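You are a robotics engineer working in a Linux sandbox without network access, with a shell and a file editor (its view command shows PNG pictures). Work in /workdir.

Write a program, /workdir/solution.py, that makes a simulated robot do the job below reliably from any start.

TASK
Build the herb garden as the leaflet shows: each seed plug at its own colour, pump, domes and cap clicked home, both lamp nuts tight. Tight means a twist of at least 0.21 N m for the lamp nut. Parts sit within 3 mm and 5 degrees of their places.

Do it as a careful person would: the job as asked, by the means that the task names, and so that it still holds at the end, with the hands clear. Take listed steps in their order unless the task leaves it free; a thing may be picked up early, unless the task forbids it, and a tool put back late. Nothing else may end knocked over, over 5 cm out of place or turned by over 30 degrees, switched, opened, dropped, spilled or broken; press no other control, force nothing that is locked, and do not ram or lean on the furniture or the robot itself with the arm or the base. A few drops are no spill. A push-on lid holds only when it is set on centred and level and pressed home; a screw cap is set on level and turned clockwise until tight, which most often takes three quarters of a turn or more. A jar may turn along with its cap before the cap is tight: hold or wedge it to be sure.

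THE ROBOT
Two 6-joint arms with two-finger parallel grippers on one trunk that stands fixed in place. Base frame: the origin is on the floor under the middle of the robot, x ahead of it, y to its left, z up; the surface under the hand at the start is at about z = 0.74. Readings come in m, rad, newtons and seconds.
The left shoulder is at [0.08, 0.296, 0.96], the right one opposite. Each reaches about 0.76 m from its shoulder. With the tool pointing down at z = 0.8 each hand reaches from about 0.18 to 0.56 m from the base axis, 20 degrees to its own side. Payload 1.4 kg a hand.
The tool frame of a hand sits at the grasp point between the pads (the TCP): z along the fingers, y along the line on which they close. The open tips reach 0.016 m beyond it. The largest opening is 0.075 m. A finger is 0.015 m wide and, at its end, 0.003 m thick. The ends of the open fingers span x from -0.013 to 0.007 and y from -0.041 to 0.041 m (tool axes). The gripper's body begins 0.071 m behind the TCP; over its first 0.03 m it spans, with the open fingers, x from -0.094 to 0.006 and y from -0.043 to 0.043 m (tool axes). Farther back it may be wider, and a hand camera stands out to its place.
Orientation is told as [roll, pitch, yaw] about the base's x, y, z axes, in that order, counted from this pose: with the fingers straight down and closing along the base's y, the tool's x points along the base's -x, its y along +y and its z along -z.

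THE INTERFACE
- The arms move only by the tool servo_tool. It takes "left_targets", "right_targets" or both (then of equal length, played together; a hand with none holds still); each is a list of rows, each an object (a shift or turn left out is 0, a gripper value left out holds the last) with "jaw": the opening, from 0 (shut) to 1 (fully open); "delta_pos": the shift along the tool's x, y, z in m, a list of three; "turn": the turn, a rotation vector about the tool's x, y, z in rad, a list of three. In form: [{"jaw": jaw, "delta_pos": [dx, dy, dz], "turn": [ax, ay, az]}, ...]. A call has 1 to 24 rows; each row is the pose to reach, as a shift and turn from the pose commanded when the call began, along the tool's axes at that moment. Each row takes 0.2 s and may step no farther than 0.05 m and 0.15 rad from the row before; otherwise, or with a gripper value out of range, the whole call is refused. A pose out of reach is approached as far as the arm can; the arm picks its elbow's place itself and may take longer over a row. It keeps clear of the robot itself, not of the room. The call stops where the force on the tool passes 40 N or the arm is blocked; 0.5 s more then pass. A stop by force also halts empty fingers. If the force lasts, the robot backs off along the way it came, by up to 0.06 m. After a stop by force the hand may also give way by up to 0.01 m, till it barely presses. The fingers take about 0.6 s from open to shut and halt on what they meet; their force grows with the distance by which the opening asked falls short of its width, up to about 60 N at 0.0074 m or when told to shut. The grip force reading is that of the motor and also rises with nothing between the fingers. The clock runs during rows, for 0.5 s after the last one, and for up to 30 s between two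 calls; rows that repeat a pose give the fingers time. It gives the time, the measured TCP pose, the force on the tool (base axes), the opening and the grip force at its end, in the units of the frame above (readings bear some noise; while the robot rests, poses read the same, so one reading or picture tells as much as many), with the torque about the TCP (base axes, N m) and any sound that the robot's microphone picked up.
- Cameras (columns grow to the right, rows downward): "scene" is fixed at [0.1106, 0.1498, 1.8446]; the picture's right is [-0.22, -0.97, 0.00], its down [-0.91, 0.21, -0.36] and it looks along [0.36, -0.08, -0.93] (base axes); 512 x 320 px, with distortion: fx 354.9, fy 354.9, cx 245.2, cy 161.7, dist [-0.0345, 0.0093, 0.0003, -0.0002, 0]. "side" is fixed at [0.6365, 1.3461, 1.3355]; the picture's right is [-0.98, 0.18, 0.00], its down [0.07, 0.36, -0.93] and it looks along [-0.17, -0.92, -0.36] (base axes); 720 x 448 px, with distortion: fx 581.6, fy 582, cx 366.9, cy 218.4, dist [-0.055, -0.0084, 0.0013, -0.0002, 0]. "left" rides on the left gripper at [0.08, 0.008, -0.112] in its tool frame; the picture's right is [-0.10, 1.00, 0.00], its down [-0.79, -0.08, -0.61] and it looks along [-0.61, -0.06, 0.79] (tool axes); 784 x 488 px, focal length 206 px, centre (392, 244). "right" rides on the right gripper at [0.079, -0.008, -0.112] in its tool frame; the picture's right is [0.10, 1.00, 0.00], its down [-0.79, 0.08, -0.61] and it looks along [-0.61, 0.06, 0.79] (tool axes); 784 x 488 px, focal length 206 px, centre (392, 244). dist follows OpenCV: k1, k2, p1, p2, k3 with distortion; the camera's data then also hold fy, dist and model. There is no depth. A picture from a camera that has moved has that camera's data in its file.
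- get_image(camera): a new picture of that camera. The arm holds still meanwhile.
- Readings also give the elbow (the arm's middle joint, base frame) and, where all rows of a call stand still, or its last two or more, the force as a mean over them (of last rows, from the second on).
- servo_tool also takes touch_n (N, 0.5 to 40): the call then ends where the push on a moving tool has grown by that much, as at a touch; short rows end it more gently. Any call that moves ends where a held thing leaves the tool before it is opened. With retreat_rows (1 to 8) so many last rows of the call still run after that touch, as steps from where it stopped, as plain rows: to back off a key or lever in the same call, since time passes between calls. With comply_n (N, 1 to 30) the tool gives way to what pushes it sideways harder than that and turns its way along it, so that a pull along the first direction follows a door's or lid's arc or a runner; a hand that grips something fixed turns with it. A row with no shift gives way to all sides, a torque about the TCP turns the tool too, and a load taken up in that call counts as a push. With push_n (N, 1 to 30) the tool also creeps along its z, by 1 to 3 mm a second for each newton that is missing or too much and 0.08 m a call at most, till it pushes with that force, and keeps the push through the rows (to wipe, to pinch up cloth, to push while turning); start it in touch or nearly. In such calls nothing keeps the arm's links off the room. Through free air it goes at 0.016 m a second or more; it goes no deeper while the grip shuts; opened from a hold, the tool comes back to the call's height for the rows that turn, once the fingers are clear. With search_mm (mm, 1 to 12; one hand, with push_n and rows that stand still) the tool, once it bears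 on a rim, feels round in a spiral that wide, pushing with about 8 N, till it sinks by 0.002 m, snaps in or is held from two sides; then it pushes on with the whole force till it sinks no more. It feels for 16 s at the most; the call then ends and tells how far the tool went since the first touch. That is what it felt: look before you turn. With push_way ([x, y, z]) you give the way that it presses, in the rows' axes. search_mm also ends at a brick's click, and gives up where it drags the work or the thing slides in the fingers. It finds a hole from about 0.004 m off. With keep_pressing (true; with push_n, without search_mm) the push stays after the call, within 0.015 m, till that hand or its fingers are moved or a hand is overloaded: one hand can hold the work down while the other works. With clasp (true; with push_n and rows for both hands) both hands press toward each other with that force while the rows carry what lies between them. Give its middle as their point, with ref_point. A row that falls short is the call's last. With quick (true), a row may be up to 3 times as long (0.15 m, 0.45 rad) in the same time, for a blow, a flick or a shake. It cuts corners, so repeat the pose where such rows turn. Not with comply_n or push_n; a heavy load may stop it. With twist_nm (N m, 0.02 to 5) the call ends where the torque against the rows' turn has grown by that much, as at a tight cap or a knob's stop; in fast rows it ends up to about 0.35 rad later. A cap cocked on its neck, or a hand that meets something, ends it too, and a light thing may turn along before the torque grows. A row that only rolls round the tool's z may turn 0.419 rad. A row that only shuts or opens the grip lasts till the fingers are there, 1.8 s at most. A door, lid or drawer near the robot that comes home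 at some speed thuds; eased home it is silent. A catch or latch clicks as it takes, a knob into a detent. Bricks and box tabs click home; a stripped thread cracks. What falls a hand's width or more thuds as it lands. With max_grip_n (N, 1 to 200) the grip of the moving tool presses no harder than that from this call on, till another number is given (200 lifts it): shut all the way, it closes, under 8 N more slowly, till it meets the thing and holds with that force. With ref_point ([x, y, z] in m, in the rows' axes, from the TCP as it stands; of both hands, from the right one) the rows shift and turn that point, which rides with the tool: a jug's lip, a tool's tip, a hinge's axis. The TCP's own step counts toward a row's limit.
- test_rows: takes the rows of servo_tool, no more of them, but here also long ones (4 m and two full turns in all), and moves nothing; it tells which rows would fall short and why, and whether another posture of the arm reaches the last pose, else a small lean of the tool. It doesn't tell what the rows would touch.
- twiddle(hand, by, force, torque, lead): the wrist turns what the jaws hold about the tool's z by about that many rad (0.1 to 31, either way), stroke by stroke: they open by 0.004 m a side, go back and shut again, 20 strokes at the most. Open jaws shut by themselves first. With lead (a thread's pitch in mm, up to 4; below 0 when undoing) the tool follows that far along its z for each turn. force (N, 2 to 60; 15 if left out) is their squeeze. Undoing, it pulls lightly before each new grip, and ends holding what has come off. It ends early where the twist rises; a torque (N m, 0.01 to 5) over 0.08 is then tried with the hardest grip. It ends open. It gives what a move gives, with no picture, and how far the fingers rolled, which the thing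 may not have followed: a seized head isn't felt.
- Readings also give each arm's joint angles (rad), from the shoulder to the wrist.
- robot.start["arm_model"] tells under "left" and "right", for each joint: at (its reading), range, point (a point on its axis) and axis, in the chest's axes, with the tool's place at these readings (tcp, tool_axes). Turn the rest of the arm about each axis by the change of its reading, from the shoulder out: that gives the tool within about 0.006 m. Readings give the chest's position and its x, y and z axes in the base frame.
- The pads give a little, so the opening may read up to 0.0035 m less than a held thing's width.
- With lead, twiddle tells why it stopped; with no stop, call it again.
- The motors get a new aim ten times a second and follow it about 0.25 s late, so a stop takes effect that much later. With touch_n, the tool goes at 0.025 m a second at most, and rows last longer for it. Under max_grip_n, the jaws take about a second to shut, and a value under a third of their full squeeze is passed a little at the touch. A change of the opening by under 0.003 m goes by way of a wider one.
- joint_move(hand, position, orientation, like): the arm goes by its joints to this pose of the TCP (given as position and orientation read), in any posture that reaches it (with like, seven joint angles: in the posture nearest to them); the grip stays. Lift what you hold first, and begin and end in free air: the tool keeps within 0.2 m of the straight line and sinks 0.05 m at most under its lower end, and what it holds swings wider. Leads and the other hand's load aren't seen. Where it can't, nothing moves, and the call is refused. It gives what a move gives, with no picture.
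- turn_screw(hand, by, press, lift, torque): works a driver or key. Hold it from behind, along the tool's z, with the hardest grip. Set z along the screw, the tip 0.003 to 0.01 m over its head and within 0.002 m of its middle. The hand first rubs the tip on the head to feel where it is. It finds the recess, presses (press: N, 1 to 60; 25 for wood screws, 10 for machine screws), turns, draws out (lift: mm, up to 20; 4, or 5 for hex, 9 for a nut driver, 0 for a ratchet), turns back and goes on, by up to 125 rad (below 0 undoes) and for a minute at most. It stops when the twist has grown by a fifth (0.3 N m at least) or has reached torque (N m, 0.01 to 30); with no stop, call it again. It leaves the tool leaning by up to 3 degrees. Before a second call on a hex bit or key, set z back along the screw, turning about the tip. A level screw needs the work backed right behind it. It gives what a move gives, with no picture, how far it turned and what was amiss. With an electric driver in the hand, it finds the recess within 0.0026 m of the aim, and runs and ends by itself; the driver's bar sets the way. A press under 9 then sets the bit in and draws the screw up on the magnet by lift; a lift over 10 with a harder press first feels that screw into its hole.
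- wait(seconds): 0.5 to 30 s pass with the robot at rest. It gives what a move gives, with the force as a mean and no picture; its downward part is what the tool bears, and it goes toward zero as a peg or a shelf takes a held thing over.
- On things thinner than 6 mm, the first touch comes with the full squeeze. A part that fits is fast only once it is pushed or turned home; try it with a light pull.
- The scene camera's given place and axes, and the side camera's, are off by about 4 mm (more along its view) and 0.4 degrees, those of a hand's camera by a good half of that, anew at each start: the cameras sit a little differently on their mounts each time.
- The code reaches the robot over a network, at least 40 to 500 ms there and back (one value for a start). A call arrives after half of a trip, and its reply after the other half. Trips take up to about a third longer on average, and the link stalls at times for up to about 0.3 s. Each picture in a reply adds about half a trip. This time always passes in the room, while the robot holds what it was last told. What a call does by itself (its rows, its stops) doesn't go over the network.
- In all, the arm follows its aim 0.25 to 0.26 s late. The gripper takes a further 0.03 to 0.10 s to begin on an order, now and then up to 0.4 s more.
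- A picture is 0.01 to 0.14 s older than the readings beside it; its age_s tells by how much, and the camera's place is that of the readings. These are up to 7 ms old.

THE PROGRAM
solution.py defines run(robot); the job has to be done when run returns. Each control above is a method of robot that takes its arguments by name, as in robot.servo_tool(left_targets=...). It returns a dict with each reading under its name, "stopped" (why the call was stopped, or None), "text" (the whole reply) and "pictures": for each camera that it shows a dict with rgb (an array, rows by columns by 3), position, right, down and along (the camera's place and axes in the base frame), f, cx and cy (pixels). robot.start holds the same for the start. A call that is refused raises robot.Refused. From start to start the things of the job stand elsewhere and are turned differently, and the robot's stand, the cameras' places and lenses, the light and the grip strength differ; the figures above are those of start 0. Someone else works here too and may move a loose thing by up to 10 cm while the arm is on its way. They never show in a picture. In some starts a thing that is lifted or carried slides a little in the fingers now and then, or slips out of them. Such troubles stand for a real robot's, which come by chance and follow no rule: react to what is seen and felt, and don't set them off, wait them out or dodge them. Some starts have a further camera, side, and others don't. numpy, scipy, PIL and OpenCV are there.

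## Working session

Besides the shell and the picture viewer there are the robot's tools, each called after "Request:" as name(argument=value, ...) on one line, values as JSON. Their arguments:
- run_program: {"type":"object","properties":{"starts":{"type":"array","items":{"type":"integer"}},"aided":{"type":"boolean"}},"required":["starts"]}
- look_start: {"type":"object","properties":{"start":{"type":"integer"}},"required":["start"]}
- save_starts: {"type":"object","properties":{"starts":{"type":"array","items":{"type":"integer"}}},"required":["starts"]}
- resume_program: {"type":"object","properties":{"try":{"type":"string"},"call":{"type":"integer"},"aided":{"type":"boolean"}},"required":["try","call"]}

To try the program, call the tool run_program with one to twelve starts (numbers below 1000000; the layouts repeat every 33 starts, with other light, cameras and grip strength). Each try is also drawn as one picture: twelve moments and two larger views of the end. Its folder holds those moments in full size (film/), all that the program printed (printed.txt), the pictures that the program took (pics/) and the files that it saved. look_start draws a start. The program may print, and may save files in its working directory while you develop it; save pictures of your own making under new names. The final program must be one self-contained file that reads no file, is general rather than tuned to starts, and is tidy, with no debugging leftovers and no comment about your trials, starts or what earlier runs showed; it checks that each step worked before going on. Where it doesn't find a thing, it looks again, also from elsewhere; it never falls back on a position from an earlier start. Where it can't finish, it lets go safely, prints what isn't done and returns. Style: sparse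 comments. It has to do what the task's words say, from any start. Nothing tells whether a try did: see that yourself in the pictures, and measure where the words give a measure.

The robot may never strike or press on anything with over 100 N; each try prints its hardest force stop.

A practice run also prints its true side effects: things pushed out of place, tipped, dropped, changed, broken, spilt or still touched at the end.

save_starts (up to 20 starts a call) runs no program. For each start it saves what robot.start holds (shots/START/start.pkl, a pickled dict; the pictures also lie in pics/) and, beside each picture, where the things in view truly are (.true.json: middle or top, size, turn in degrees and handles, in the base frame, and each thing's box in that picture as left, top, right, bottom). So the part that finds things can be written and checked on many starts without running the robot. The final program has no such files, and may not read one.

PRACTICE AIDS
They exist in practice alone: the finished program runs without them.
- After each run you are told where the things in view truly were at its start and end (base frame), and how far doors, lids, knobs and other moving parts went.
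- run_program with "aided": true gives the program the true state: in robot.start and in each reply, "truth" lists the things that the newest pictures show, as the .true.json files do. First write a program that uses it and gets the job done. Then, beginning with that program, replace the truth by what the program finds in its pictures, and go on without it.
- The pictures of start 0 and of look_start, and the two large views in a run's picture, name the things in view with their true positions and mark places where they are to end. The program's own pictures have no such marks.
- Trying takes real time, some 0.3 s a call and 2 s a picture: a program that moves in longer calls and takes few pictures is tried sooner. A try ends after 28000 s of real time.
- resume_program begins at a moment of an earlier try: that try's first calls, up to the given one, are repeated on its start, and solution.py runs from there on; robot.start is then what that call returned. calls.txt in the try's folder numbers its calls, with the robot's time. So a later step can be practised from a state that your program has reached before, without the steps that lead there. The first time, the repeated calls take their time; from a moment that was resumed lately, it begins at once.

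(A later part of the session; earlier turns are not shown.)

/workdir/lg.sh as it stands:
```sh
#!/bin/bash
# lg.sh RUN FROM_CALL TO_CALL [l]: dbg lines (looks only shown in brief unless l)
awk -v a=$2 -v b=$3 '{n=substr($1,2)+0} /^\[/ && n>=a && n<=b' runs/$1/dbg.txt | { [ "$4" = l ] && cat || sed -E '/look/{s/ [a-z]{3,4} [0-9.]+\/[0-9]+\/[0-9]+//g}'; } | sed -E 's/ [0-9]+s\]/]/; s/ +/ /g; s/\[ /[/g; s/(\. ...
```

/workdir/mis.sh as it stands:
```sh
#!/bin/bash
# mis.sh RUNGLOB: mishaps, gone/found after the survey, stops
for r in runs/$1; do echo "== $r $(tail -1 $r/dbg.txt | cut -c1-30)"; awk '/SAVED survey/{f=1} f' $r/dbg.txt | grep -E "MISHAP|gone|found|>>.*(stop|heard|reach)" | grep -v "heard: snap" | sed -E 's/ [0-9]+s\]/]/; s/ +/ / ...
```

Request:
run_program(starts=[299,301,302,303,307,308,309,310,313,315,317,319])

```text
start 299: the program ran to its end; ended at 1290 s after 814 calls; force stops 0; side effects: none; picture: runs/035_start299/film.png
truly, at the start (base frame, m): garden tank middle [0.51, -0.02, 0.775], turned -90.0 degrees; pod deck middle [0.5, 0.261, 0.751], turned 6.0 degrees; pod basket middle [0.321, 0.374, 0.764], turned 76.0 degrees; basil seed plug middle [0.42, -0.275, 0.776], turned -90.0 degrees; pod basket middle [0.77, 0.352, 0.764], turned 36.0 degrees; thyme seed plug middle [0.464, -0.23, 0.77], turned 1.0 degrees; pod basket middle [0.64, 0.123, 0.764], turned -5.0 degrees; dill seed plug middle [0.658, -0.249, 0.77], turned 82.0 degrees; pod basket middle [0.431, 0.443, 0.764], turned -135.0 degrees; chive seed plug middle [0.365, -0.187, 0.77], turned 3.0 degrees; lamp bar middle [0.294, 0.002, 0.748], turned -89.0 degrees; lamp post middle [0.55, -0.481, 0.835], turned -84.0 degrees; lamp post middle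 [0.633, -0.471, 0.835], turned -84.0 degrees; water pump middle [0.388, 0.081, 0.758], turned -62.0 degrees; pod dome middle [0.356, -0.43, 0.758], turned 86.0 degrees; pod dome middle [0.396, -0.349, 0.758], turned -71.0 degrees
truly, at the end (base frame, m): garden tank middle [0.424, 0.008, 0.775], turned -91.0 degrees; pod deck middle [0.423, 0.007, 0.813], turned -91.0 degrees; pod basket middle [0.423, 0.066, 0.795], turned 29.0 degrees; basil seed plug middle [0.422, 0.125, 0.805], turned -41.0 degrees; pod basket middle [0.42, -0.111, 0.795], turned -52.0 degrees; thyme seed plug middle [0.422, 0.065, 0.805], turned 31.0 degrees; pod basket middle [0.423, 0.126, 0.795], turned -22.0 degrees; dill seed plug middle [0.42, -0.051, 0.805], turned 110.0 degrees; pod basket middle [0.421, -0.051, 0.795], turned 166.0 degrees; chive seed plug middle [0.42, -0.111, 0.805], turned 13.0 degrees; lamp bar middle [0.422, 0.009, 0.938], turned -91.0 degrees; lamp post middle [0.425, 0.174, 0.868], turned -3.0 degrees; lamp post middle [0.421, -0.157, 0.868], turned -92.0 degrees; water pump middle [0.424, 0.008, 0.766], turned -91.0 degrees; pod dome middle [0.42, -0.111, 0.829], turned 156.0 degrees; pod dome middle [0.423, 0.126, 0.829], turned 28.0 degrees

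start 301: the program ran to its end; ended at 1570 s after 919 calls; force stops 0; side effects: none; picture: runs/035_start301/film.png
truly, at the start (base frame, m): garden tank middle [0.55, -0.076, 0.775], turned -97.0 degrees; pod deck middle [0.453, 0.197, 0.751], turned -177.0 degrees; pod basket middle [0.297, 0.434, 0.764], turned 41.0 degrees; basil seed plug middle [0.402, -0.341, 0.776], turned -89.0 degrees; pod basket middle [0.432, 0.299, 0.764], turned 73.0 degrees; thyme seed plug middle [0.462, -0.34, 0.776], turned -89.0 degrees; pod basket middle [0.435, 0.41, 0.764], turned 28.0 degrees; dill seed plug middle [0.671, -0.337, 0.77], turned 117.0 degrees; pod basket middle [0.751, 0.292, 0.764], turned -14.0 degrees; chive seed plug middle [0.342, -0.342, 0.776], turned -89.0 degrees; lamp bar middle [0.305, -0.095, 0.748], turned -90.0 degrees; lamp post middle [0.491, -0.514, 0.835], turned -84.0 degrees; lamp post middle [0.575, -0.504, 0.835], turned -84.0 degrees; water pump middle [0.403, 0.016, 0.758], turned -96.0 degrees; pod dome middle [0.339, -0.557, 0.758], turned 165.0 degrees; pod dome middle [0.409, -0.408, 0.758], turned -90.0 degrees
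truly, at the end (base frame, m): garden tank middle [0.439, -0.05, 0.775], turned -85.0 degrees; pod deck middle [0.438, -0.05, 0.813], turned -85.0 degrees; pod basket middle [0.446, -0.168, 0.795], turned -89.0 degrees; basil seed plug middle [0.427, 0.068, 0.805], turned -36.0 degrees; pod basket middle [0.428, 0.068, 0.795], turned 32.0 degrees; thyme seed plug middle [0.434, 0.007, 0.805], turned -50.0 degrees; pod basket middle [0.433, 0.007, 0.795], turned -23.0 degrees; dill seed plug middle [0.442, -0.108, 0.805], turned 143.0 degrees; pod basket middle [0.442, -0.108, 0.795], turned -57.0 degrees; chive seed plug middle [0.446, -0.168, 0.805], turned -65.0 degrees; lamp bar middle [0.438, -0.05, 0.938], turned -86.0 degrees; lamp post middle [0.426, 0.115, 0.867], turned 2.0 degrees; lamp post middle [0.452, -0.216, 0.867], turned -88.0 degrees; water pump middle [0.439, -0.05, 0.766], turned 95.0 degrees; pod dome middle [0.446, -0.168, 0.829], turned -141.0 degrees; pod dome middle [0.428, 0.068, 0.829], turned -15.0 degrees

start 302: the program ran to its end; ended at 1220 s after 741 calls; force stops 0; side effects: none; picture: runs/035_start302/film.png
truly, at the start (base frame, m): garden tank middle [0.534, -0.011, 0.775], turned 98.0 degrees; pod deck middle [0.431, 0.26, 0.751], turned -5.0 degrees; pod basket middle [0.292, 0.38, 0.764], turned -65.0 degrees; basil seed plug middle [0.42, -0.275, 0.776], turned -90.0 degrees; pod basket middle [0.392, 0.436, 0.764], turned -78.0 degrees; thyme seed plug middle [0.546, -0.233, 0.77], turned -112.0 degrees; pod basket middle [0.32, 0.483, 0.764], turned -137.0 degrees; dill seed plug middle [0.704, -0.296, 0.77], turned 82.0 degrees; pod basket middle [0.615, 0.455, 0.764], turned -48.0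 degrees; chive seed plug middle [0.36, -0.275, 0.776], turned -90.0 degrees; lamp bar middle [0.295, -0.022, 0.748], turned -93.0 degrees; lamp post middle [0.397, -0.472, 0.835], turned -107.0 degrees; lamp post middle [0.478, -0.496, 0.835], turned -107.0 degrees; water pump middle [0.377, 0.149, 0.758], turned -106.0 degrees; pod dome middle [0.322, -0.352, 0.758], turned -97.0 degrees; pod dome middle [0.389, -0.35, 0.758], turned -160.0 degrees
truly, at the end (base frame, m): garden tank middle [0.434, 0.003, 0.775], turned 90.0 degrees; pod deck middle [0.433, 0.003, 0.813], turned 90.0 degrees; pod basket middle [0.431, -0.116, 0.795], turned 170.0 degrees; basil seed plug middle [0.43, -0.117, 0.805], turned -61.0 degrees; pod basket middle [0.432, -0.056, 0.795], turned -154.0 degrees; thyme seed plug middle [0.432, -0.057, 0.805], turned -91.0 degrees; pod basket middle [0.433, 0.121, 0.795], turned 139.0 degrees; dill seed plug middle [0.432, 0.061, 0.805], turned 132.0 degrees; pod basket middle [0.432, 0.061, 0.795], turned -99.0 degrees; chive seed plug middle [0.432, 0.12, 0.805], turned -60.0 degrees; lamp bar middle [0.434, 0.004, 0.938], turned -91.0 degrees; lamp post middle [0.433, -0.163, 0.868], turned -93.0 degrees; lamp post middle [0.435, 0.17, 0.867], turned -3.0 degrees; water pump middle [0.434, 0.003, 0.766], turned -90.0 degrees; pod dome middle [0.432, 0.061, 0.829], turned -8.0 degrees; pod dome middle [0.431, -0.116, 0.829], turned -131.0 degrees

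start 303: the program ran to its end; ended at 1212 s after 767 calls; force stops 0; side effects: none; picture: runs/035_start303/film.png
truly, at the start (base frame, m): garden tank middle [0.553, -0.023, 0.775], turned -89.0 degrees; pod deck middle [0.468, 0.262, 0.751], turned 2.0 degrees; pod basket middle [0.359, 0.44, 0.764], turned 8.0 degrees; basil seed plug middle [0.426, -0.168, 0.77], turned 76.0 degrees; pod basket middle [0.308, 0.361, 0.764], turned 81.0 degrees; thyme seed plug middle [0.644, -0.241, 0.77], turned -35.0 degrees; pod basket middle [0.45, 0.458, 0.764], turned -138.0 degrees; dill seed plug middle [0.589, -0.254, 0.776], turned 117.0 degrees; pod basket middle [0.528, 0.439, 0.764], turned 142.0 degrees; chive seed plug middle [0.354, -0.342, 0.77], turned 162.0 degrees; lamp bar middle [0.291, 0.0, 0.748], turned -87.0 degrees; lamp post middle [0.508, -0.493, 0.835], turned -61.0 degrees; lamp post middle [0.582, -0.451, 0.835], turned -61.0 degrees; water pump middle [0.452, 0.055, 0.758], turned 91.0 degrees; pod dome middle [0.301, -0.403, 0.758], turned 34.0 degrees; pod dome middle [0.426, -0.352, 0.758], turned -101.0 degrees
truly, at the end (base frame, m): garden tank middle [0.416, -0.001, 0.775], turned -90.0 degrees; pod deck middle [0.415, 0.0, 0.813], turned -90.0 degrees; pod basket middle [0.415, 0.057, 0.795], turned -41.0 degrees; basil seed plug middle [0.413, 0.117, 0.805], turned 139.0 degrees; pod basket middle [0.414, 0.117, 0.795], turned 35.0 degrees; thyme seed plug middle [0.416, 0.057, 0.805], turned 5.0 degrees; pod basket middle [0.414, -0.118, 0.795], turned 164.0 degrees; dill seed plug middle [0.415, -0.057, 0.805], turned 149.0 degrees; pod basket middle [0.415, -0.058, 0.795], turned 85.0 degrees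; chive seed plug middle [0.414, -0.117, 0.805], turned -158.0 degrees; lamp bar middle [0.416, -0.001, 0.938], turned -90.0 degrees; lamp post middle [0.416, -0.167, 0.868], turned -2.0 degrees; lamp post middle [0.415, 0.165, 0.867], turned 88.0 degrees; water pump middle [0.416, -0.001, 0.766], turned 90.0 degrees; pod dome middle [0.414, -0.118, 0.829], turned 134.0 degrees; pod dome middle [0.415, 0.057, 0.829], turned -41.0 degrees

start 307: the program ran to its end; ended at 1162 s after 739 calls; force stops 0; side effects: none; picture: runs/035_start307/film.png
truly, at the start (base frame, m): garden tank middle [0.547, 0.045, 0.775], turned -86.0 degrees; pod deck middle [0.52, 0.337, 0.751], turned -8.0 degrees; pod basket middle [0.577, 0.533, 0.764], turned -51.0 degrees; basil seed plug middle [0.478, -0.178, 0.77], turned 129.0 degrees; pod basket middle [0.38, 0.51, 0.764], turned -70.0 degrees; thyme seed plug middle [0.545, -0.231, 0.776], turned -88.0 degrees; pod basket middle [0.498, 0.464, 0.764], turned 171.0 degrees; dill seed plug middle [0.674, -0.088, 0.77], turned 9.0 degrees; pod basket middle [0.734, 0.425, 0.764], turned -160.0 degrees; chive seed plug middle [0.379, -0.24, 0.776], turned 63.0 degrees; lamp bar middle [0.358, 0.02, 0.748], turned 90.0 degrees; lamp post middle [0.431, -0.413, 0.835], turned -97.0 degrees; lamp post middle [0.514, -0.424, 0.835], turned -97.0 degrees; water pump middle [0.429, 0.163, 0.758], turned -67.0 degrees; pod dome middle [0.405, -0.331, 0.758], turned -105.0 degrees; pod dome middle [0.489, -0.34, 0.758], turned 84.0 degrees
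truly, at the end (base frame, m): garden tank middle [0.482, 0.001, 0.775], turned -89.0 degrees; pod deck middle [0.481, 0.002, 0.813], turned -89.0 degrees; pod basket middle [0.482, -0.116, 0.795], turned -123.0 degrees; basil seed plug middle [0.478, 0.121, 0.805], turned -177.0 degrees; pod basket middle [0.482, -0.057, 0.795], turned -139.0 degrees; thyme seed plug middle [0.481, 0.061, 0.805], turned -49.0 degrees; pod basket middle [0.479, 0.12, 0.795], turned 121.0 degrees; dill seed plug middle [0.482, -0.056, 0.805], turned -20.0 degrees; pod basket middle [0.48, 0.061, 0.795], turned 143.0 degrees; chive seed plug middle [0.481, -0.116, 0.805], turned 82.0 degrees; lamp bar middle [0.358, 0.02, 0.748], turned 90.0 degrees; lamp post middle [0.48, 0.168, 0.867], turned 1.0 degrees; lamp post middle [0.398, -0.237, 0.768], turned -98.0 degrees; water pump middle [0.482, 0.001, 0.766], turned -89.0 degrees; pod dome middle [0.48, 0.061, 0.829], turned -54.0 degrees; pod dome middle [0.482, -0.057, 0.829], turned 94.0 degrees
Stopped: no post is to be found. Not done: post 2, lamp bar, nut 1, nut 2, nuts tight

start 308: the program ran to its end; ended at 1287 s after 811 calls; force stops 0; side effects: none; picture: runs/035_start308/film.png
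truly, at the start (base frame, m): garden tank middle [0.527, -0.047, 0.775], turned -90.0 degrees; pod deck middle [0.415, 0.239, 0.751], turned 0.0 degrees; pod basket middle [0.452, 0.446, 0.764], turned 75.0 degrees; basil seed plug middle [0.405, -0.267, 0.77], turned -19.0 degrees; pod basket middle [0.388, 0.438, 0.764], turned -91.0 degrees; thyme seed plug middle [0.501, -0.369, 0.77], turned 123.0 degrees; pod basket middle [0.696, 0.247, 0.764], turned 90.0 degrees; dill seed plug middle [0.577, -0.283, 0.77], turned 72.0 degrees; pod basket middle [0.31, 0.389, 0.764], turned 118.0 degrees; chive seed plug middle [0.36, -0.325, 0.776], turned -90.0 degrees; lamp bar middle [0.323, -0.043, 0.748], turned -95.0 degrees; lamp post middle [0.386, -0.494, 0.835], turned -101.0 degrees; lamp post middle [0.469, -0.51, 0.835], turned -101.0 degrees; water pump middle [0.414, 0.085, 0.758], turned -91.0 degrees; pod dome middle [0.311, -0.403, 0.758], turned -150.0 degrees; pod dome middle [0.395, -0.418, 0.758], turned -83.0 degrees
truly, at the end (base frame, m): garden tank middle [0.464, -0.016, 0.775], turned -90.0 degrees; pod deck middle [0.463, -0.016, 0.813], turned -90.0 degrees; pod basket middle [0.463, -0.134, 0.795], turned 17.0 degrees; basil seed plug middle [0.461, 0.101, 0.805], turned 21.0 degrees; pod basket middle [0.462, -0.075, 0.795], turned -156.0 degrees; thyme seed plug middle [0.461, 0.041, 0.805], turned 173.0 degrees; pod basket middle [0.462, 0.102, 0.795], turned 60.0 degrees; dill seed plug middle [0.462, -0.075, 0.805], turned 100.0 degrees; pod basket middle [0.462, 0.041, 0.795], turned 58.0 degrees; chive seed plug middle [0.462, -0.134, 0.805], turned -63.0 degrees; lamp bar middle [0.464, -0.016, 0.938], turned -90.0 degrees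; lamp post middle [0.463, 0.151, 0.867], turned -1.0 degrees; lamp post middle [0.465, -0.182, 0.868], turned -93.0 degrees; water pump middle [0.464, -0.016, 0.766], turned -90.0 degrees; pod dome middle [0.463, -0.134, 0.829], turned -45.0 degrees; pod dome middle [0.462, 0.041, 0.829], turned -24.0 degrees

start 309: the program ran to its end; ended at 1445 s after 740 calls; force stops 0; side effects: none; picture: runs/035_start309/film.png
truly, at the start (base frame, m): garden tank middle [0.495, -0.042, 0.775], turned -96.0 degrees; pod deck middle [0.395, 0.215, 0.751], turned 0.0 degrees; pod basket middle [0.292, 0.352, 0.764], turned -73.0 degrees; basil seed plug middle [0.38, -0.192, 0.77], turned 111.0 degrees; pod basket middle [0.635, 0.376, 0.764], turned 66.0 degrees; thyme seed plug middle [0.482, -0.274, 0.77], turned 16.0 degrees; pod basket middle [0.642, 0.294, 0.764], turned -47.0 degrees; dill seed plug middle [0.626, -0.313, 0.77], turned -34.0 degrees; pod basket middle [0.541, 0.357, 0.764], turned 35.0 degrees; chive seed plug middle [0.325, -0.229, 0.77], turned 108.0 degrees; lamp bar middle [0.244, -0.084, 0.748], turned -93.0 degrees; lamp post middle [0.414, -0.51, 0.835], turned -111.0 degrees; lamp post middle [0.492, -0.54, 0.835], turned -111.0 degrees; water pump middle [0.369, 0.062, 0.758], turned -7.0 degrees; pod dome middle [0.274, -0.396, 0.758], turned -134.0 degrees; pod dome middle [0.343, -0.398, 0.758], turned -101.0 degrees
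truly, at the end (base frame, m): garden tank middle [0.414, -0.033, 0.775], turned -84.0 degrees; pod deck middle [0.413, -0.032, 0.813], turned -84.0 degrees; pod basket middle [0.399, 0.086, 0.795], turned -127.0 degrees; basil seed plug middle [0.4, 0.086, 0.805], turned 155.0 degrees; pod basket middle [0.425, -0.15, 0.795], turned -4.0 degrees; thyme seed plug middle [0.406, 0.026, 0.805], turned 54.0 degrees; pod basket middle [0.406, 0.025, 0.795], turned -75.0 degrees; dill seed plug middle [0.417, -0.09, 0.805], turned -18.0 degrees; pod basket middle [0.418, -0.09, 0.795], turned -6.0 degrees; chive seed plug middle [0.424, -0.15, 0.805], turned 117.0 degrees; lamp bar middle [0.413, -0.033, 0.938], turned -84.0 degrees; lamp post middle [0.396, 0.133, 0.868], turned 4.0 degrees; lamp post middle [0.431, -0.198, 0.868], turned -86.0 degrees; water pump middle [0.414, -0.033, 0.766], turned -84.0 degrees; pod dome middle [0.418, -0.09, 0.829], turned -38.0 degrees; pod dome middle [0.399, 0.086, 0.829], turned -36.0 degrees

start 310: the program ran to its end; ended at 1590 s after 981 calls; force stops 0; side effects: none; picture: runs/035_start310/film.png
truly, at the start (base frame, m): garden tank middle [0.543, -0.027, 0.775], turned -87.0 degrees; pod deck middle [0.398, 0.247, 0.751], turned 6.0 degrees; pod basket middle [0.509, 0.377, 0.764], turned 5.0 degrees; basil seed plug middle [0.365, -0.147, 0.77], turned -100.0 degrees; pod basket middle [0.438, 0.512, 0.764], turned -123.0 degrees; thyme seed plug middle [0.48, -0.275, 0.776], turned -90.0 degrees; pod basket middle [0.688, 0.423, 0.764], turned -125.0 degrees; dill seed plug middle [0.596, -0.232, 0.771], turned -155.0 degrees; pod basket middle [0.425, 0.414, 0.764], turned -126.0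 degrees; chive seed plug middle [0.36, -0.275, 0.776], turned -90.0 degrees; lamp bar middle [0.303, -0.039, 0.748], turned -91.0 degrees; lamp post middle [0.389, -0.483, 0.835], turned -86.0 degrees; lamp post middle [0.473, -0.477, 0.835], turned -86.0 degrees; water pump middle [0.409, 0.078, 0.758], turned 95.0 degrees; pod dome middle [0.305, -0.446, 0.758], turned 105.0 degrees; pod dome middle [0.402, -0.348, 0.758], turned -164.0 degrees
truly, at the end (base frame, m): garden tank middle [0.428, -0.007, 0.775], turned -91.0 degrees; pod deck middle [0.427, -0.008, 0.813], turned -91.0 degrees; pod basket middle [0.428, 0.11, 0.795], turned -60.0 degrees; basil seed plug middle [0.428, 0.11, 0.805], turned -61.0 degrees; pod basket middle [0.425, -0.127, 0.795], turned 167.0 degrees; thyme seed plug middle [0.427, 0.049, 0.805], turned -54.0 degrees; pod basket middle [0.426, -0.067, 0.795], turned -171.0 degrees; dill seed plug middle [0.426, -0.068, 0.805], turned 109.0 degrees; pod basket middle [0.428, 0.049, 0.795], turned -179.0 degrees; chive seed plug middle [0.423, -0.127, 0.805], turned -70.0 degrees; lamp bar middle [0.428, -0.007, 0.938], turned -91.0 degrees; lamp post middle [0.425, -0.174, 0.867], turned -93.0 degrees; lamp post middle [0.431, 0.159, 0.867], turned -3.0 degrees; water pump middle [0.428, -0.007, 0.766], turned -91.0 degrees; pod dome middle [0.425, -0.127, 0.829], turned -116.0 degrees; pod dome middle [0.428, 0.11, 0.829], turned -74.0 degrees

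start 313: the program ran to its end; ended at 1383 s after 796 calls; force stops 0; side effects: none; picture: runs/035_start313/film.png
truly, at the start (base frame, m): garden tank middle [0.56, 0.032, 0.775], turned -84.0 degrees; pod deck middle [0.443, 0.328, 0.751], turned 2.0 degrees; pod basket middle [0.312, 0.441, 0.764], turned 7.0 degrees; basil seed plug middle [0.44, -0.22, 0.776], turned -93.0 degrees; pod basket middle [0.731, 0.3, 0.764], turned -166.0 degrees; thyme seed plug middle [0.5, -0.223, 0.776], turned -93.0 degrees; pod basket middle [0.554, 0.44, 0.764], turned -125.0 degrees; dill seed plug middle [0.559, -0.226, 0.776], turned -93.0 degrees; pod basket middle [0.39, 0.47, 0.764], turned -14.0 degrees; chive seed plug middle [0.264, -0.243, 0.77], turned 97.0 degrees; lamp bar middle [0.293, 0.042, 0.748], turned -88.0 degrees; lamp post middle [0.518, -0.423, 0.835], turned -81.0 degrees; lamp post middle [0.601, -0.41, 0.835], turned -81.0 degrees; water pump middle [0.419, 0.148, 0.758], turned -88.0 degrees; pod dome middle [0.42, -0.441, 0.758], turned -132.0 degrees; pod dome middle [0.376, -0.316, 0.758], turned -60.0 degrees
truly, at the end (base frame, m): garden tank middle [0.418, 0.002, 0.775], turned -90.0 degrees; pod deck middle [0.417, 0.002, 0.813], turned -90.0 degrees; pod basket middle [0.416, 0.12, 0.795], turned -51.0 degrees; basil seed plug middle [0.416, 0.12, 0.805], turned -63.0 degrees; pod basket middle [0.417, 0.06, 0.795], turned 172.0 degrees; thyme seed plug middle [0.417, 0.06, 0.805], turned -53.0 degrees; pod basket middle [0.417, -0.056, 0.795], turned 177.0 degrees; dill seed plug middle [0.416, -0.055, 0.805], turned -62.0 degrees; pod basket middle [0.417, -0.116, 0.795], turned -88.0 degrees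; chive seed plug middle [0.417, -0.116, 0.805], turned 118.0 degrees; lamp bar middle [0.417, 0.002, 0.938], turned -90.0 degrees; lamp post middle [0.418, 0.168, 0.868], turned -3.0 degrees; lamp post middle [0.418, -0.164, 0.867], turned -92.0 degrees; water pump middle [0.418, 0.002, 0.766], turned -89.0 degrees; pod dome middle [0.417, -0.116, 0.829], turned -22.0 degrees; pod dome middle [0.416, 0.12, 0.829], turned 20.0 degrees

start 315: the program ran to its end; ended at 1368 s after 859 calls; force stops 0; side effects: none; picture: runs/035_start315/film.png
truly, at the start (base frame, m): garden tank middle [0.51, 0.03, 0.775], turned -90.0 degrees; pod deck middle [0.475, 0.336, 0.751], turned -1.0 degrees; pod basket middle [0.278, 0.442, 0.764], turned -107.0 degrees; basil seed plug middle [0.388, -0.158, 0.77], turned -58.0 degrees; pod basket middle [0.589, 0.483, 0.764], turned 117.0 degrees; thyme seed plug middle [0.48, -0.225, 0.776], turned -90.0 degrees; pod basket middle [0.398, 0.452, 0.764], turned 156.0 degrees; dill seed plug middle [0.54, -0.225, 0.776], turned -90.0 degrees; pod basket middle [0.617, 0.073, 0.764], turned 140.0 degrees; chive seed plug middle [0.263, -0.2, 0.77], turned -58.0 degrees; lamp bar middle [0.319, 0.043, 0.748], turned -87.0 degrees; lamp post middle [0.412, -0.442, 0.835], turned -59.0 degrees; lamp post middle [0.484, -0.398, 0.835], turned -59.0 degrees; water pump middle [0.4, 0.211, 0.758], turned 64.0 degrees; pod dome middle [0.311, -0.306, 0.758], turned -34.0 degrees; pod dome middle [0.428, -0.296, 0.758], turned -86.0 degrees
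truly, at the end (base frame, m): garden tank middle [0.455, -0.003, 0.775], turned -90.0 degrees; pod deck middle [0.454, -0.002, 0.813], turned -90.0 degrees; pod basket middle [0.453, -0.06, 0.795], turned 133.0 degrees; basil seed plug middle [0.453, 0.117, 0.805], turned -10.0 degrees; pod basket middle [0.453, -0.12, 0.795], turned 58.0 degrees; thyme seed plug middle [0.456, 0.056, 0.805], turned -60.0 degrees; pod basket middle [0.455, 0.056, 0.795], turned 103.0 degrees; dill seed plug middle [0.453, -0.06, 0.805], turned -57.0 degrees; pod basket middle [0.454, 0.116, 0.795], turned 138.0 degrees; chive seed plug middle [0.454, -0.12, 0.805], turned -58.0 degrees; lamp bar middle [0.454, -0.004, 0.938], turned -90.0 degrees; lamp post middle [0.455, -0.169, 0.867], turned -3.0 degrees; lamp post middle [0.455, 0.163, 0.867], turned -3.0 degrees; water pump middle [0.455, -0.003, 0.766], turned 90.0 degrees; pod dome middle [0.453, -0.06, 0.829], turned 16.0 degrees; pod dome middle [0.454, 0.116, 0.829], turned -25.0 degrees

start 317: the program ran to its end; ended at 1620 s after 1060 calls; force stops 0; side effects: none; picture: runs/035_start317/film.png
truly, at the start (base frame, m): garden tank middle [0.535, 0.004, 0.775], turned 89.0 degrees; pod deck middle [0.5, 0.282, 0.751], turned 6.0 degrees; pod basket middle [0.255, 0.542, 0.764], turned 5.0 degrees; basil seed plug middle [0.338, -0.235, 0.776], turned -88.0 degrees; pod basket middle [0.439, 0.439, 0.764], turned -105.0 degrees; thyme seed plug middle [0.366, -0.044, 0.77], turned -52.0 degrees; pod basket middle [0.464, 0.518, 0.764], turned 163.0 degrees; dill seed plug middle [0.602, -0.237, 0.77], turned -18.0 degrees; pod basket middle [0.257, 0.325, 0.764], turned 38.0 degrees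; chive seed plug middle [0.265, -0.201, 0.77], turned 18.0 degrees; lamp bar middle [0.251, 0.033, 0.748], turned -91.0 degrees; lamp post middle [0.45, -0.398, 0.835], turned -122.0 degrees; lamp post middle [0.522, -0.442, 0.835], turned -122.0 degrees; water pump middle [0.348, 0.136, 0.758], turned 25.0 degrees; pod dome middle [0.333, -0.426, 0.758], turned 160.0 degrees; pod dome middle [0.347, -0.35, 0.758], turned 56.0 degrees
truly, at the end (base frame, m): garden tank middle [0.403, 0.001, 0.775], turned 90.0 degrees; pod deck middle [0.402, 0.001, 0.813], turned 90.0 degrees; pod basket middle [0.401, 0.12, 0.795], turned -57.0 degrees; basil seed plug middle [0.402, -0.117, 0.805], turned -61.0 degrees; pod basket middle [0.401, -0.057, 0.795], turned -161.0 degrees; thyme seed plug middle [0.4, -0.057, 0.805], turned -58.0 degrees; pod basket middle [0.402, 0.059, 0.795], turned 96.0 degrees; dill seed plug middle [0.401, 0.059, 0.805], turned 21.0 degrees; pod basket middle [0.402, -0.117, 0.795], turned -88.0 degrees; chive seed plug middle [0.4, 0.12, 0.805], turned 64.0 degrees; lamp bar middle [0.244, 0.032, 0.764], turned -91.0 degrees; lamp post middle [0.403, -0.165, 0.867], turned -90.0 degrees; lamp post middle [0.403, 0.167, 0.867], turned 0.0 degrees; water pump middle [0.403, 0.001, 0.766], turned -90.0 degrees; pod dome middle [0.401, 0.12, 0.829], turned -59.0 degrees; pod dome middle [0.401, -0.057, 0.829], turned 116.0 degrees
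Stopped: the bar is not to be found. Not done: lamp bar, nut 1, nut 2, nuts tight

start 319: the program ran to its end; ended at 1291 s after 786 calls; force stops 0; side effects: none; picture: runs/035_start319/film.png
truly, at the start (base frame, m): garden tank middle [0.585, -0.045, 0.775], turned 89.0 degrees; pod deck middle [0.431, 0.259, 0.751], turned -1.0 degrees; pod basket middle [0.556, 0.424, 0.764], turned 4.0 degrees; basil seed plug middle [0.395, -0.156, 0.77], turned -27.0 degrees; pod basket middle [0.269, 0.437, 0.764], turned 165.0 degrees; thyme seed plug middle [0.48, -0.325, 0.776], turned -90.0 degrees; pod basket middle [0.463, 0.147, 0.764], turned 138.0 degrees; dill seed plug middle [0.405, -0.26, 0.77], turned 54.0 degrees; pod basket middle [0.429, 0.411, 0.764], turned 56.0 degrees; chive seed plug middle [0.258, -0.312, 0.77], turned 77.0 degrees; lamp bar middle [0.297, -0.088, 0.748], turned -89.0 degrees; lamp post middle [0.507, -0.534, 0.835], turned -59.0 degrees; lamp post middle [0.579, -0.49, 0.835], turned -59.0 degrees; water pump middle [0.475, 0.042, 0.758], turned -64.0 degrees; pod dome middle [0.308, -0.478, 0.758], turned 1.0 degrees; pod dome middle [0.403, -0.433, 0.758], turned -162.0 degrees
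truly, at the end (base frame, m): garden tank middle [0.416, -0.011, 0.775], turned 90.0 degrees; pod deck middle [0.415, -0.01, 0.813], turned 90.0 degrees; pod basket middle [0.414, 0.048, 0.795], turned -43.0 degrees; basil seed plug middle [0.412, -0.129, 0.805], turned -30.0 degrees; pod basket middle [0.415, 0.107, 0.795], turned 56.0 degrees; thyme seed plug middle [0.412, -0.068, 0.805], turned -60.0 degrees; pod basket middle [0.413, -0.129, 0.795], turned 91.0 degrees; dill seed plug middle [0.414, 0.048, 0.805], turned 93.0 degrees; pod basket middle [0.413, -0.069, 0.795], turned -15.0 degrees; chive seed plug middle [0.414, 0.107, 0.805], turned 48.0 degrees; lamp bar middle [0.415, -0.011, 0.938], turned -91.0 degrees; lamp post middle [0.417, 0.155, 0.867], turned 87.0 degrees; lamp post middle [0.414, -0.177, 0.867], turned -3.0 degrees; water pump middle [0.416, -0.011, 0.766], turned -90.0 degrees; pod dome middle [0.415, 0.107, 0.829], turned 111.0 degrees; pod dome middle [0.413, -0.069, 0.829], turned -112.0 degrees
```

```bash
cd /workdir; ./mis.sh "035_*"
```

```text
== runs/035_start299 [814 1290s] cpu 66.041646855
[51] MISHAP tank within reach the cap is not where it was seen
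[75] gone cap
[75] found cap [ 0.355 -0.03 0.74 ] 0.73 1
[791] >> stopped in row 5 (left hand): the torque grew by the amount asked; the commanded pose is now the meas
[801] >> stopped in row 16 (right hand): the torque grew by the amount asked; the commanded pose is now the me
== runs/035_start301 [919 1570s] cpu 72.763005304
[581] MISHAP lamp bar a part cannot be lined up with its place
[607] found bar [ 0.286 -0.092 0.739] 0.72 1
[620] MISHAP lamp bar the fingers did not close on the bar
[891] >> stopped in row 10 (left hand): the torque grew by the amount asked; the commanded pose is now the mea
[906] >> stopped in row 7 (right hand): the torque grew by the amount asked; the commanded pose is now the mea
== runs/035_start302 [741 1220s] cpu 64.958072879
[717] >> stopped in row 12 (right hand): the torque grew by the amount asked; the commanded pose is now the me
[728] >> stopped in row 16 (left hand): the torque grew by the amount asked; the commanded pose is now the mea
== runs/035_start303 [767 1212s] cpu 60.152776939
[752] >> stopped in row 4 (right hand): the torque grew by the amount asked; the commanded pose is now the mea
== runs/035_start307 [739 1162s] cpu 85.65734146
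[518] MISHAP in hand the post met something on its way down
[519] MISHAP post 2 the post met something on its way down
[544] found post [ 0.456 -0.202 0.754] 0.53 91
[553] MISHAP post 2 no post is to be found
[577] found post [ 0.979 -0.294 0.745] 0.52 90
[577] MISHAP post 2 the post cannot be gripped where it is
[601] gone post
[601] found post [ 0.983 -0.237 0.747] 0.55 90
[601] MISHAP post 2 the post cannot be gripped where it is
[625] gone post
[625] found post [ 0.984 -0.253 0.746] 0.55 90
[625] MISHAP post 2 the post cannot be gripped where it is
[649] MISHAP post 2 the post cannot be gripped where it is
[673] gone post
== runs/035_start308 [811 1287s] cpu 60.940098689
[787] >> stopped in row 7 (right hand): the torque grew by the amount asked; the commanded pose is now the mea
[798] >> stopped in row 13 (left hand): the torque grew by the amount asked; the commanded pose is now the mea
== runs/035_start309 [740 1445s] cpu 58.817702196
[703] >> stopped in row 21 (left hand): the torque grew by the amount asked; the commanded pose is now the mea
[728] >> stopped in row 5 (right hand): the torque grew by the amount asked; the commanded pose is now the mea
== runs/035_start310 [981 1590s] cpu 91.60895258
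[41] MISHAP tank within reach the dill is not where it was seen
[65] gone dill
[65] found dill [ 0.601 -0.22 0.741] 0.17 0
[172] gone dill
[172] found dill [ 0.595 -0.225 0.749] 0.62 86
[958] >> stopped in row 5 (left hand): the torque grew by the amount asked; the commanded pose is now the meas
[968] >> stopped in row 5 (right hand): the torque grew by the amount asked; the commanded pose is now the mea
== runs/035_start313 [796 1383s] cpu 66.09621292
[152] MISHAP thyme basket the basket is not where it was seen
[176] gone basket
[176] found basket [0.734 0.223 0.74 ] 0.65 0
[323] MISHAP chive plug the chive does not sit in its place
[781] >> stopped in row 4 (left hand): the torque grew by the amount asked; the commanded pose is now the meas
== runs/035_start315 [859 1368s] cpu 62.939898756
[826] >> stopped in row 8 (left hand): the torque grew by the amount asked; the commanded pose is now the meas
[847] >> stopped in row 11 (right hand): the torque grew by the amount asked; the commanded pose is now the me
== runs/035_start317 [1060 1620s] cpu 79.498640612
[528] MISHAP lamp bar the fingers did not close on the bar
[553] gone bar
[595] MISHAP lamp bar the bar is not to be found
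[661] MISHAP lamp bar the bar is not to be found
[727] MISHAP lamp bar the bar is not to be found
[793] MISHAP lamp bar the bar is not to be found
[859] MISHAP lamp bar the bar is not to be found
[925] MISHAP lamp bar the bar is not to be found
[991] MISHAP lamp bar the bar is not to be found
[1057] MISHAP lamp bar the bar is not to be found
== runs/035_start319 [786 1291s] cpu 61.862214626
[757] >> stopped in row 11 (left hand): the torque grew by the amount asked; the commanded pose is now the mea
[772] >> stopped in row 5 (right hand): the torque grew by the amount asked; the commanded pose is now the mea
```

```bash
cd /workdir && ./lg.sh 035_start307 478 554 l | cut -c1-220
```

```text
[478] look l bar 0.91/370/4 tank 0.96/165/8 deck 0.93/70/5 dome 0.79/7/0 POST 0.75/127/5
[479] approach [-0.27 -0.83 0.03]
[480] gripped post [-0.90] spare 26
[482] look l bar 0.93/376/5 tank 0.96/128/7 deck 0.88/54/2 dome 0.87/8/3 POST 0.82/126/3
[482] in hand [0.51 0.02 -0.46 -0.05 -2.72 -0.04]
[483] watch 34
[485] look l deck 0.90/169/1 dome 0.00/85/43 basi 0.00/0/0 dome 0.82/84/10 TANK 0.96/182/2 POST 0.88/121/1
[486] look r bar 0.97/143/3 deck 0.88/121/7 rack 0.69/23/1 dome 0.91/106/16 TANK 0.93/127/8 POST 0.97/85/6
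[487] approach [0.02 0.33 -0.64 ]
[488] look l bar 1.00/8/0 deck 0.90/171/2 dome 0.82/81/20 basi 0.00/0/0 TANK 0.96/185/2 POST 0.89/141/0
[489] look r bar 0.98/142/2 deck 0.88/120/5 rack 0.66/23/0 dome 0.88/107/7 TANK 0.94/123/15 POST 0.97/87/0
[489] line up seen [1.64 -0.25] turn -0.08 tilt [0.11 0.51] height 7.6
[490] line up [-1.00 0.42] turn -0.02 tilt [0.30 0.87 ] height 7.9
[491] line up [0.12 0.09] turn -0.03 tilt [0.26 0.70] height 7.9
[492] look l bar 1.00/4/0 deck 0.90/171/2 dome 0.94/74/4 basi 0.00/0/0 TANK 0.97/181/0 POST 0.90/133/1
[493] look r bar 0.98/146/2 deck 0.88/124/6 rack 0.68/23/1 dome 0.90/107/4 TANK 0.92/126/7 POST 0.96/86/1
[493] line up seen [0.78 0.17] turn 0.06 tilt [0.23 0.64] height 8.1
[494] line up [2.22 -0.12] turn 0.08 tilt [0.20 0.42] height 8.1
[495] line up [0.17 -0.26] turn 0.04 tilt [0.16 0.75] height 8.4
[496] look l deck 0.90/171/1 dome 0.93/72/3 basi 0.00/0/0 dome 0.80/85/15 TANK 0.96/181/1 POST 0.88/120/2
[497] look r bar 0.98/145/1 deck 0.88/120/3 rack 0.67/24/0 dome 0.87/107/3 TANK 0.93/126/8 POST 0.96/87/0
[497] line up seen [-0.59 -0.15] turn 0.09 tilt [0.18 0.92] height 8.2
[498] sunk 8.9
[499] pressed 6 [-0.24 -0.71 0.46 0.06 0.24 0.24] False
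[499] down [-0.20 -0.68 -0.36]
[499] in seat [0.71 0.16 -0.36] [0.02 0.24]
[502] look l bar 1.00/7/0 deck 0.93/218/3 dome 0.93/74/2 basi 0.00/0/0 TANK 0.96/181/0 POST 0.90/112/0
[502] in seat [-0.14 0.07 -0.39] [0.07 -0.02]
[502] SAVED post 1
[502] in seat [263. 27.72 -31.36] [-0.01 0.58]
[502] pick post right lean 20 cost 0.8 [0.51 -0.42 0.74]
[505] look r rack 0.83/79/0 hold 0.92/49/3 tank 0.95/160/20 deck 0.99/25/12 POST 0.90/116/0
[506] approach [-1.08 1.74 -1.57]
[507] approach [2.16 -1.28 -1.02]
[508] approach [1.2 1.28 -1.20]
[509] approach [-0.53 0.04 -1.47]
[510] gripped post [-0.60] spare 26
[512] look r rack 0.85/78/1 hold 0.87/60/5 tank 0.00/156/25 deck 0.99/22/2 POST 0.86/129/11
[512] in hand [-0.61 0.14 -4.84 -0.00 -3.75 -0.32]
[513] watch 34
[515] look r deck 0.88/177/5 rack 0.00/73/26 dome 0.92/89/6 chiv 0.00/0/0 TANK 0.96/169/1 POST 0.83/129/1
[516] look l bar 0.97/113/1 deck 0.90/121/2 post 0.87/123/5 dome 0.68/102/3 TANK 0.94/126/13 POST 0.86/96/10
[517] approach [0.67 -2.35 -19.85]
[518] approach [-0.70 -1.98 -20.17]
[518] MISHAP in hand the post met something on its way down
[519] MISHAP post 2 the post met something on its way down
[544] sought bar 0.55 0.91 [-0.89 -0.41 -1.40 -1.64 0.34 0.01]
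[544] in its seat? 0.25
[544] found post [0.45 -0.20 0.75] 0.53 91
[544] TOUR missing []
[545] tight route -0.00 25
[553] reconsidered post was 0.47 [('0.49', [-1.0, -0.0, -0.0]), ('0.47', [1.0, 0.0, -0.0]), ('0.48', [-1.0, -0.0, -0.0]), ('0.48', [-1.0, -0.0, -0.0]), ('0.48', [-1.0, -0
[553] MISHAP post 2 no post is to be found
```

```bash
cd /workdir && ./lg.sh 035_start317 512 556 l | cut -c1-220; ./lg.sh 035_start301 505 660 | cut -c1-160 | awk 'NR<30 || /MISHAP|grip|appro|sunk|stud|found|end holds|>>/'
```

```text
[512] line up [0.95 -1.34] turn -0.14 tilt [-0.04 0.29] height 6.4
[513] line up [1.03 0.89] turn 0.01 tilt [0.17 0.33] height 6.5
[514] line up [-0.07 -0.32] turn -0.08 tilt [0.11 0.45] height 6.5
[515] look l bar 0.97/25/12 deck 0.76/130/16 dome 0.75/83/7 chiv 0.00/0/0 TANK 0.98/123/3 POST 0.88/132/1
[516] look r bar 0.99/134/0 deck 0.94/62/3 post 0.92/83/1 rack 0.00/0/0 TANK 0.93/78/19 POST 0.96/85/0
[516] line up seen [0.10 0.32] turn -0.05 tilt [0.09 0.51] height 6.6
[517] sunk 5.4
[518] pressed 6 [0.16 -0.73 -0.01 -0.00 0.36 0.09] False
[518] down [-1.05 -0.66 -0.04]
[518] in seat [-0.71 0.49 -0.03] [-0.02 -0.36]
[521] look l deck 0.79/138/2 bar 0.99/30/4 dome 0.81/76/2 chiv 0.00/0/0 TANK 0.99/118/2 POST 0.89/85/1
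[521] in seat [-0.30 -0.49 -0.64] [-0.10 -0.12 ]
[521] SAVED post 2
[521] end holds [20, 10]
[521] tilt 0.0 [array([0.15, 0.00]), array([-0.15, 0.00])]
[523] look l post 0.92/81/2 tank 0.86/89/23 deck 0.00/0/0 chiv 0.00/0/0 BAR 0.98/252/5
[524] look r rack 0.73/21/10 post 0.00/0/0 tank 0.93/72/4 deck 0.97/26/3 BAR 0.99/218/11
[525] approach [-0.86 -1.71 0.73] [1.65 0.89 0.83]
[527] gripped bar [-32.0, -32.1] spare 26
[528] MISHAP lamp bar the fingers did not close on the bar
[553] gone bar
[553] TOUR missing ['bar']
[506] look r POST 0.89/162/0
[506] in hand [3.33 -0.02 1.09 0.25 0.33 -0.33]
[507] watch 34
[510] look r TANK 0.98/104/7 POST 0.91/161/4
[511] look l TANK 0.95/127/10 POST 0.96/85/1
[512] approach [-1.79 -0.39 -2.08]
[513] look r TANK 0.99/102/1 POST 0.93/165/2
[514] look l TANK 0.95/126/9 POST 0.98/79/1
[514] line up seen [-0.02 -0.12] turn 0.17 tilt [1.06 0.19] height 8.7
[515] sunk 4.7
[516] pressed 6 [-0.01 -1.49 0.13 0.21 0.13 0.35] False
[516] down [-0.10 -1.42 -0.10]
[516] in seat [1.49 -0.02 -0.10] [0.05 0.13]
[519] look r TANK 0.99/90/1 POST 0.91/150/0
[519] in seat [-0.30 0.30 -0.21] [-0.05 0.05]
[519] SAVED post 2
[519] end holds [10, 10]
[519] tilt 0.0 [array([0.17, 0.00]), array([-0.15, 0.00])]
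[521] look l BAR 0.99/208/3
[522] look r BAR 0.96/222/3
[523] approach [-0.13 0.83 -1.50] [2.29 0.49 -0.31]
[524] gripped bar [-0.30, 0.0] spare 26
[526] look l POST 0.97/57/1 BAR 0.97/153/1
[527] look r POST 0.94/97/0 BAR 0.94/177/0
[529] look l POST 0.87/100/0 BAR 0.97/145/1
[530] look r POST 0.83/100/4 BAR 0.94/166/0
[532] look l POST 0.91/73/1 BAR 0.95/148/0
[533] look r POST 0.85/60/2 BAR 0.94/166/0
[534] approach [0.20 0.17 -0.35 ] [-0.97 0.55 2.10]
[547] sunk 6.5
[581] MISHAP lamp bar a part cannot be lined up with its place
[607] found bar [0.28 -0.09 0.73] 0.72 1
[607] end holds [10, -10]
[612] approach [6.71 -7.22 -0.75 ] [2. 2.13 0.89]
[613] approach [-0.09 1.44 -1.29] [1.44 2.43 1.04]
[614] approach [-0.53 -1.32 -10.93 ] [2.41 -2.85 -12.65]
[615] approach [-0.22 -0.46 -10.59 ] [2.61 -2.39 -11.34]
[619] gripped bar [-47.80, -48.0] spare 14
[620] MISHAP lamp bar the fingers did not close on the bar
[645] end holds [30, 0]
[649] approach [-1.16 -0.30 -0.21] [0.16 3.38 0.03]
[650] approach [-1.76 0.14 -0.33 ] [2.47 -4.59 2.21]
[651] approach [-1.73 0.12 -0.27] [-1.66 2.35 0.61]
[652] gripped bar [-0.19, 0.19] spare 14
```

```bash
cd /workdir && cat see.py; timeout 100 python see.py 035_start307 512:post:0.13 515:post:0.13 516:post:0.13
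```

```text
"""see.py RUN CALL[:kind[:radius_px]] ... [-n no overlay]: the pictures of these calls with the believed edges"""
from off import *
def load_views(run):
    f = open(f'/workdir/runs/{run}/views.pkl', 'rb'); D = {}
    while True:
        try: e = pickle.load(f); D[e[0]] = e
        except EOFError: return D
class V_(View):
    T = None
    def __init__(s, R, e):
        n, side, s.T, P, s.width, bal, s.things = e; N = namedtuple('N', 'T balance'); s.posture = s.arm = N(P, bal); s.hands = [(s.posture, hand(s.width))]
        s.rgb = np.ascontiguousarray(cv2.imread(R.files[n])[..., ::-1]); p = R.L[n][2]['pictures'][side]; s.focal = p['f']; s.middle = np.array([p['cx'], p['cy']]) - 0.5
        s.lens = np.array([[s.focal, 0, s.middle[0]], [0, s.focal, s.middle[1]], [0, 0, 1]])
if __name__ == '__main__':
    run = glob.glob(f'/workdir/runs/{sys.argv[1]}')[0].split('/')[-1]; R = Replay(run); D = load_views(run); ims = []
    for a in sys.argv[2:]:
        if a == '-n': continue
        a = a.split(':'); v = V_(R, D[min(D, key=lambda n: abs(n - int(a[0])))])
        items = [Posed(T, SHAPES[k]) for k, T, _ in v.things if v.shows(T, SHAPES[k])] * ('-n' not in sys.argv)
        if len(a) == 1: ims.append(overlay(v, items, 1)); continue
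        k, T, _ = max((t for t in v.things if t[0] == a[1]), key=lambda t: t[2] - norm(t[1][:3, 3] - v.posture.T[:3, 3])); r = int(a[2]) if len(a) > 2 else 60
        c = v.pixels(carry(inv(v.T) @ T, np.array(eval(a[3])) * MM if len(a) > 3 else SHAPES[k].centre)); ims.append(overlay(v, items, 200 / r, (*(c - r), *(c + r))))
    mont(ims, '/workdir/v/a.png', min(len(ims), 2 if ims[0].shape[1] > 500 else 3 if len(ims) != 4 else 4))Traceback (most recent call last):
  File "/workdir/see.py", line 21, in <module>
    k, T, _ = max((t for t in v.things if t[0] == a[1]), key=lambda t: t[2] - norm(t[1][:3, 3] - v.posture.T[:3, 3])); r = int(a[2]) if len(a) > 2 else 60
                                                                                                                           ~~~^^^^^^
ValueError: invalid literal for int() with base 10: '0.13'
```

View /workdir/v/a.png

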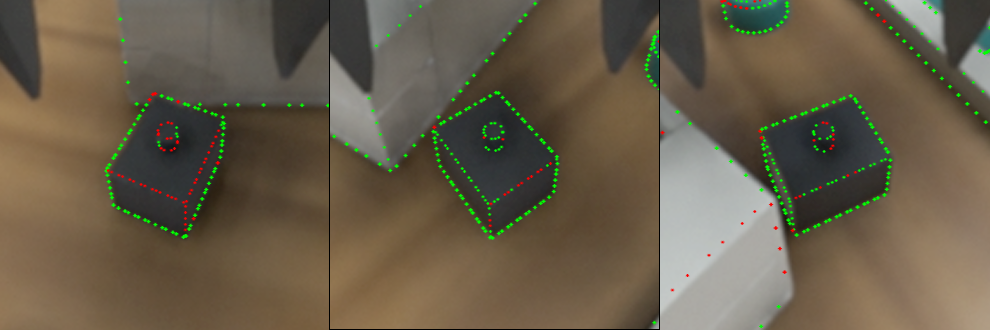

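```bash
cd /workdir && timeout 100 python see.py 035_start307 512:post:110 515:post:110 516:post:80
```

```text
(no output)
```

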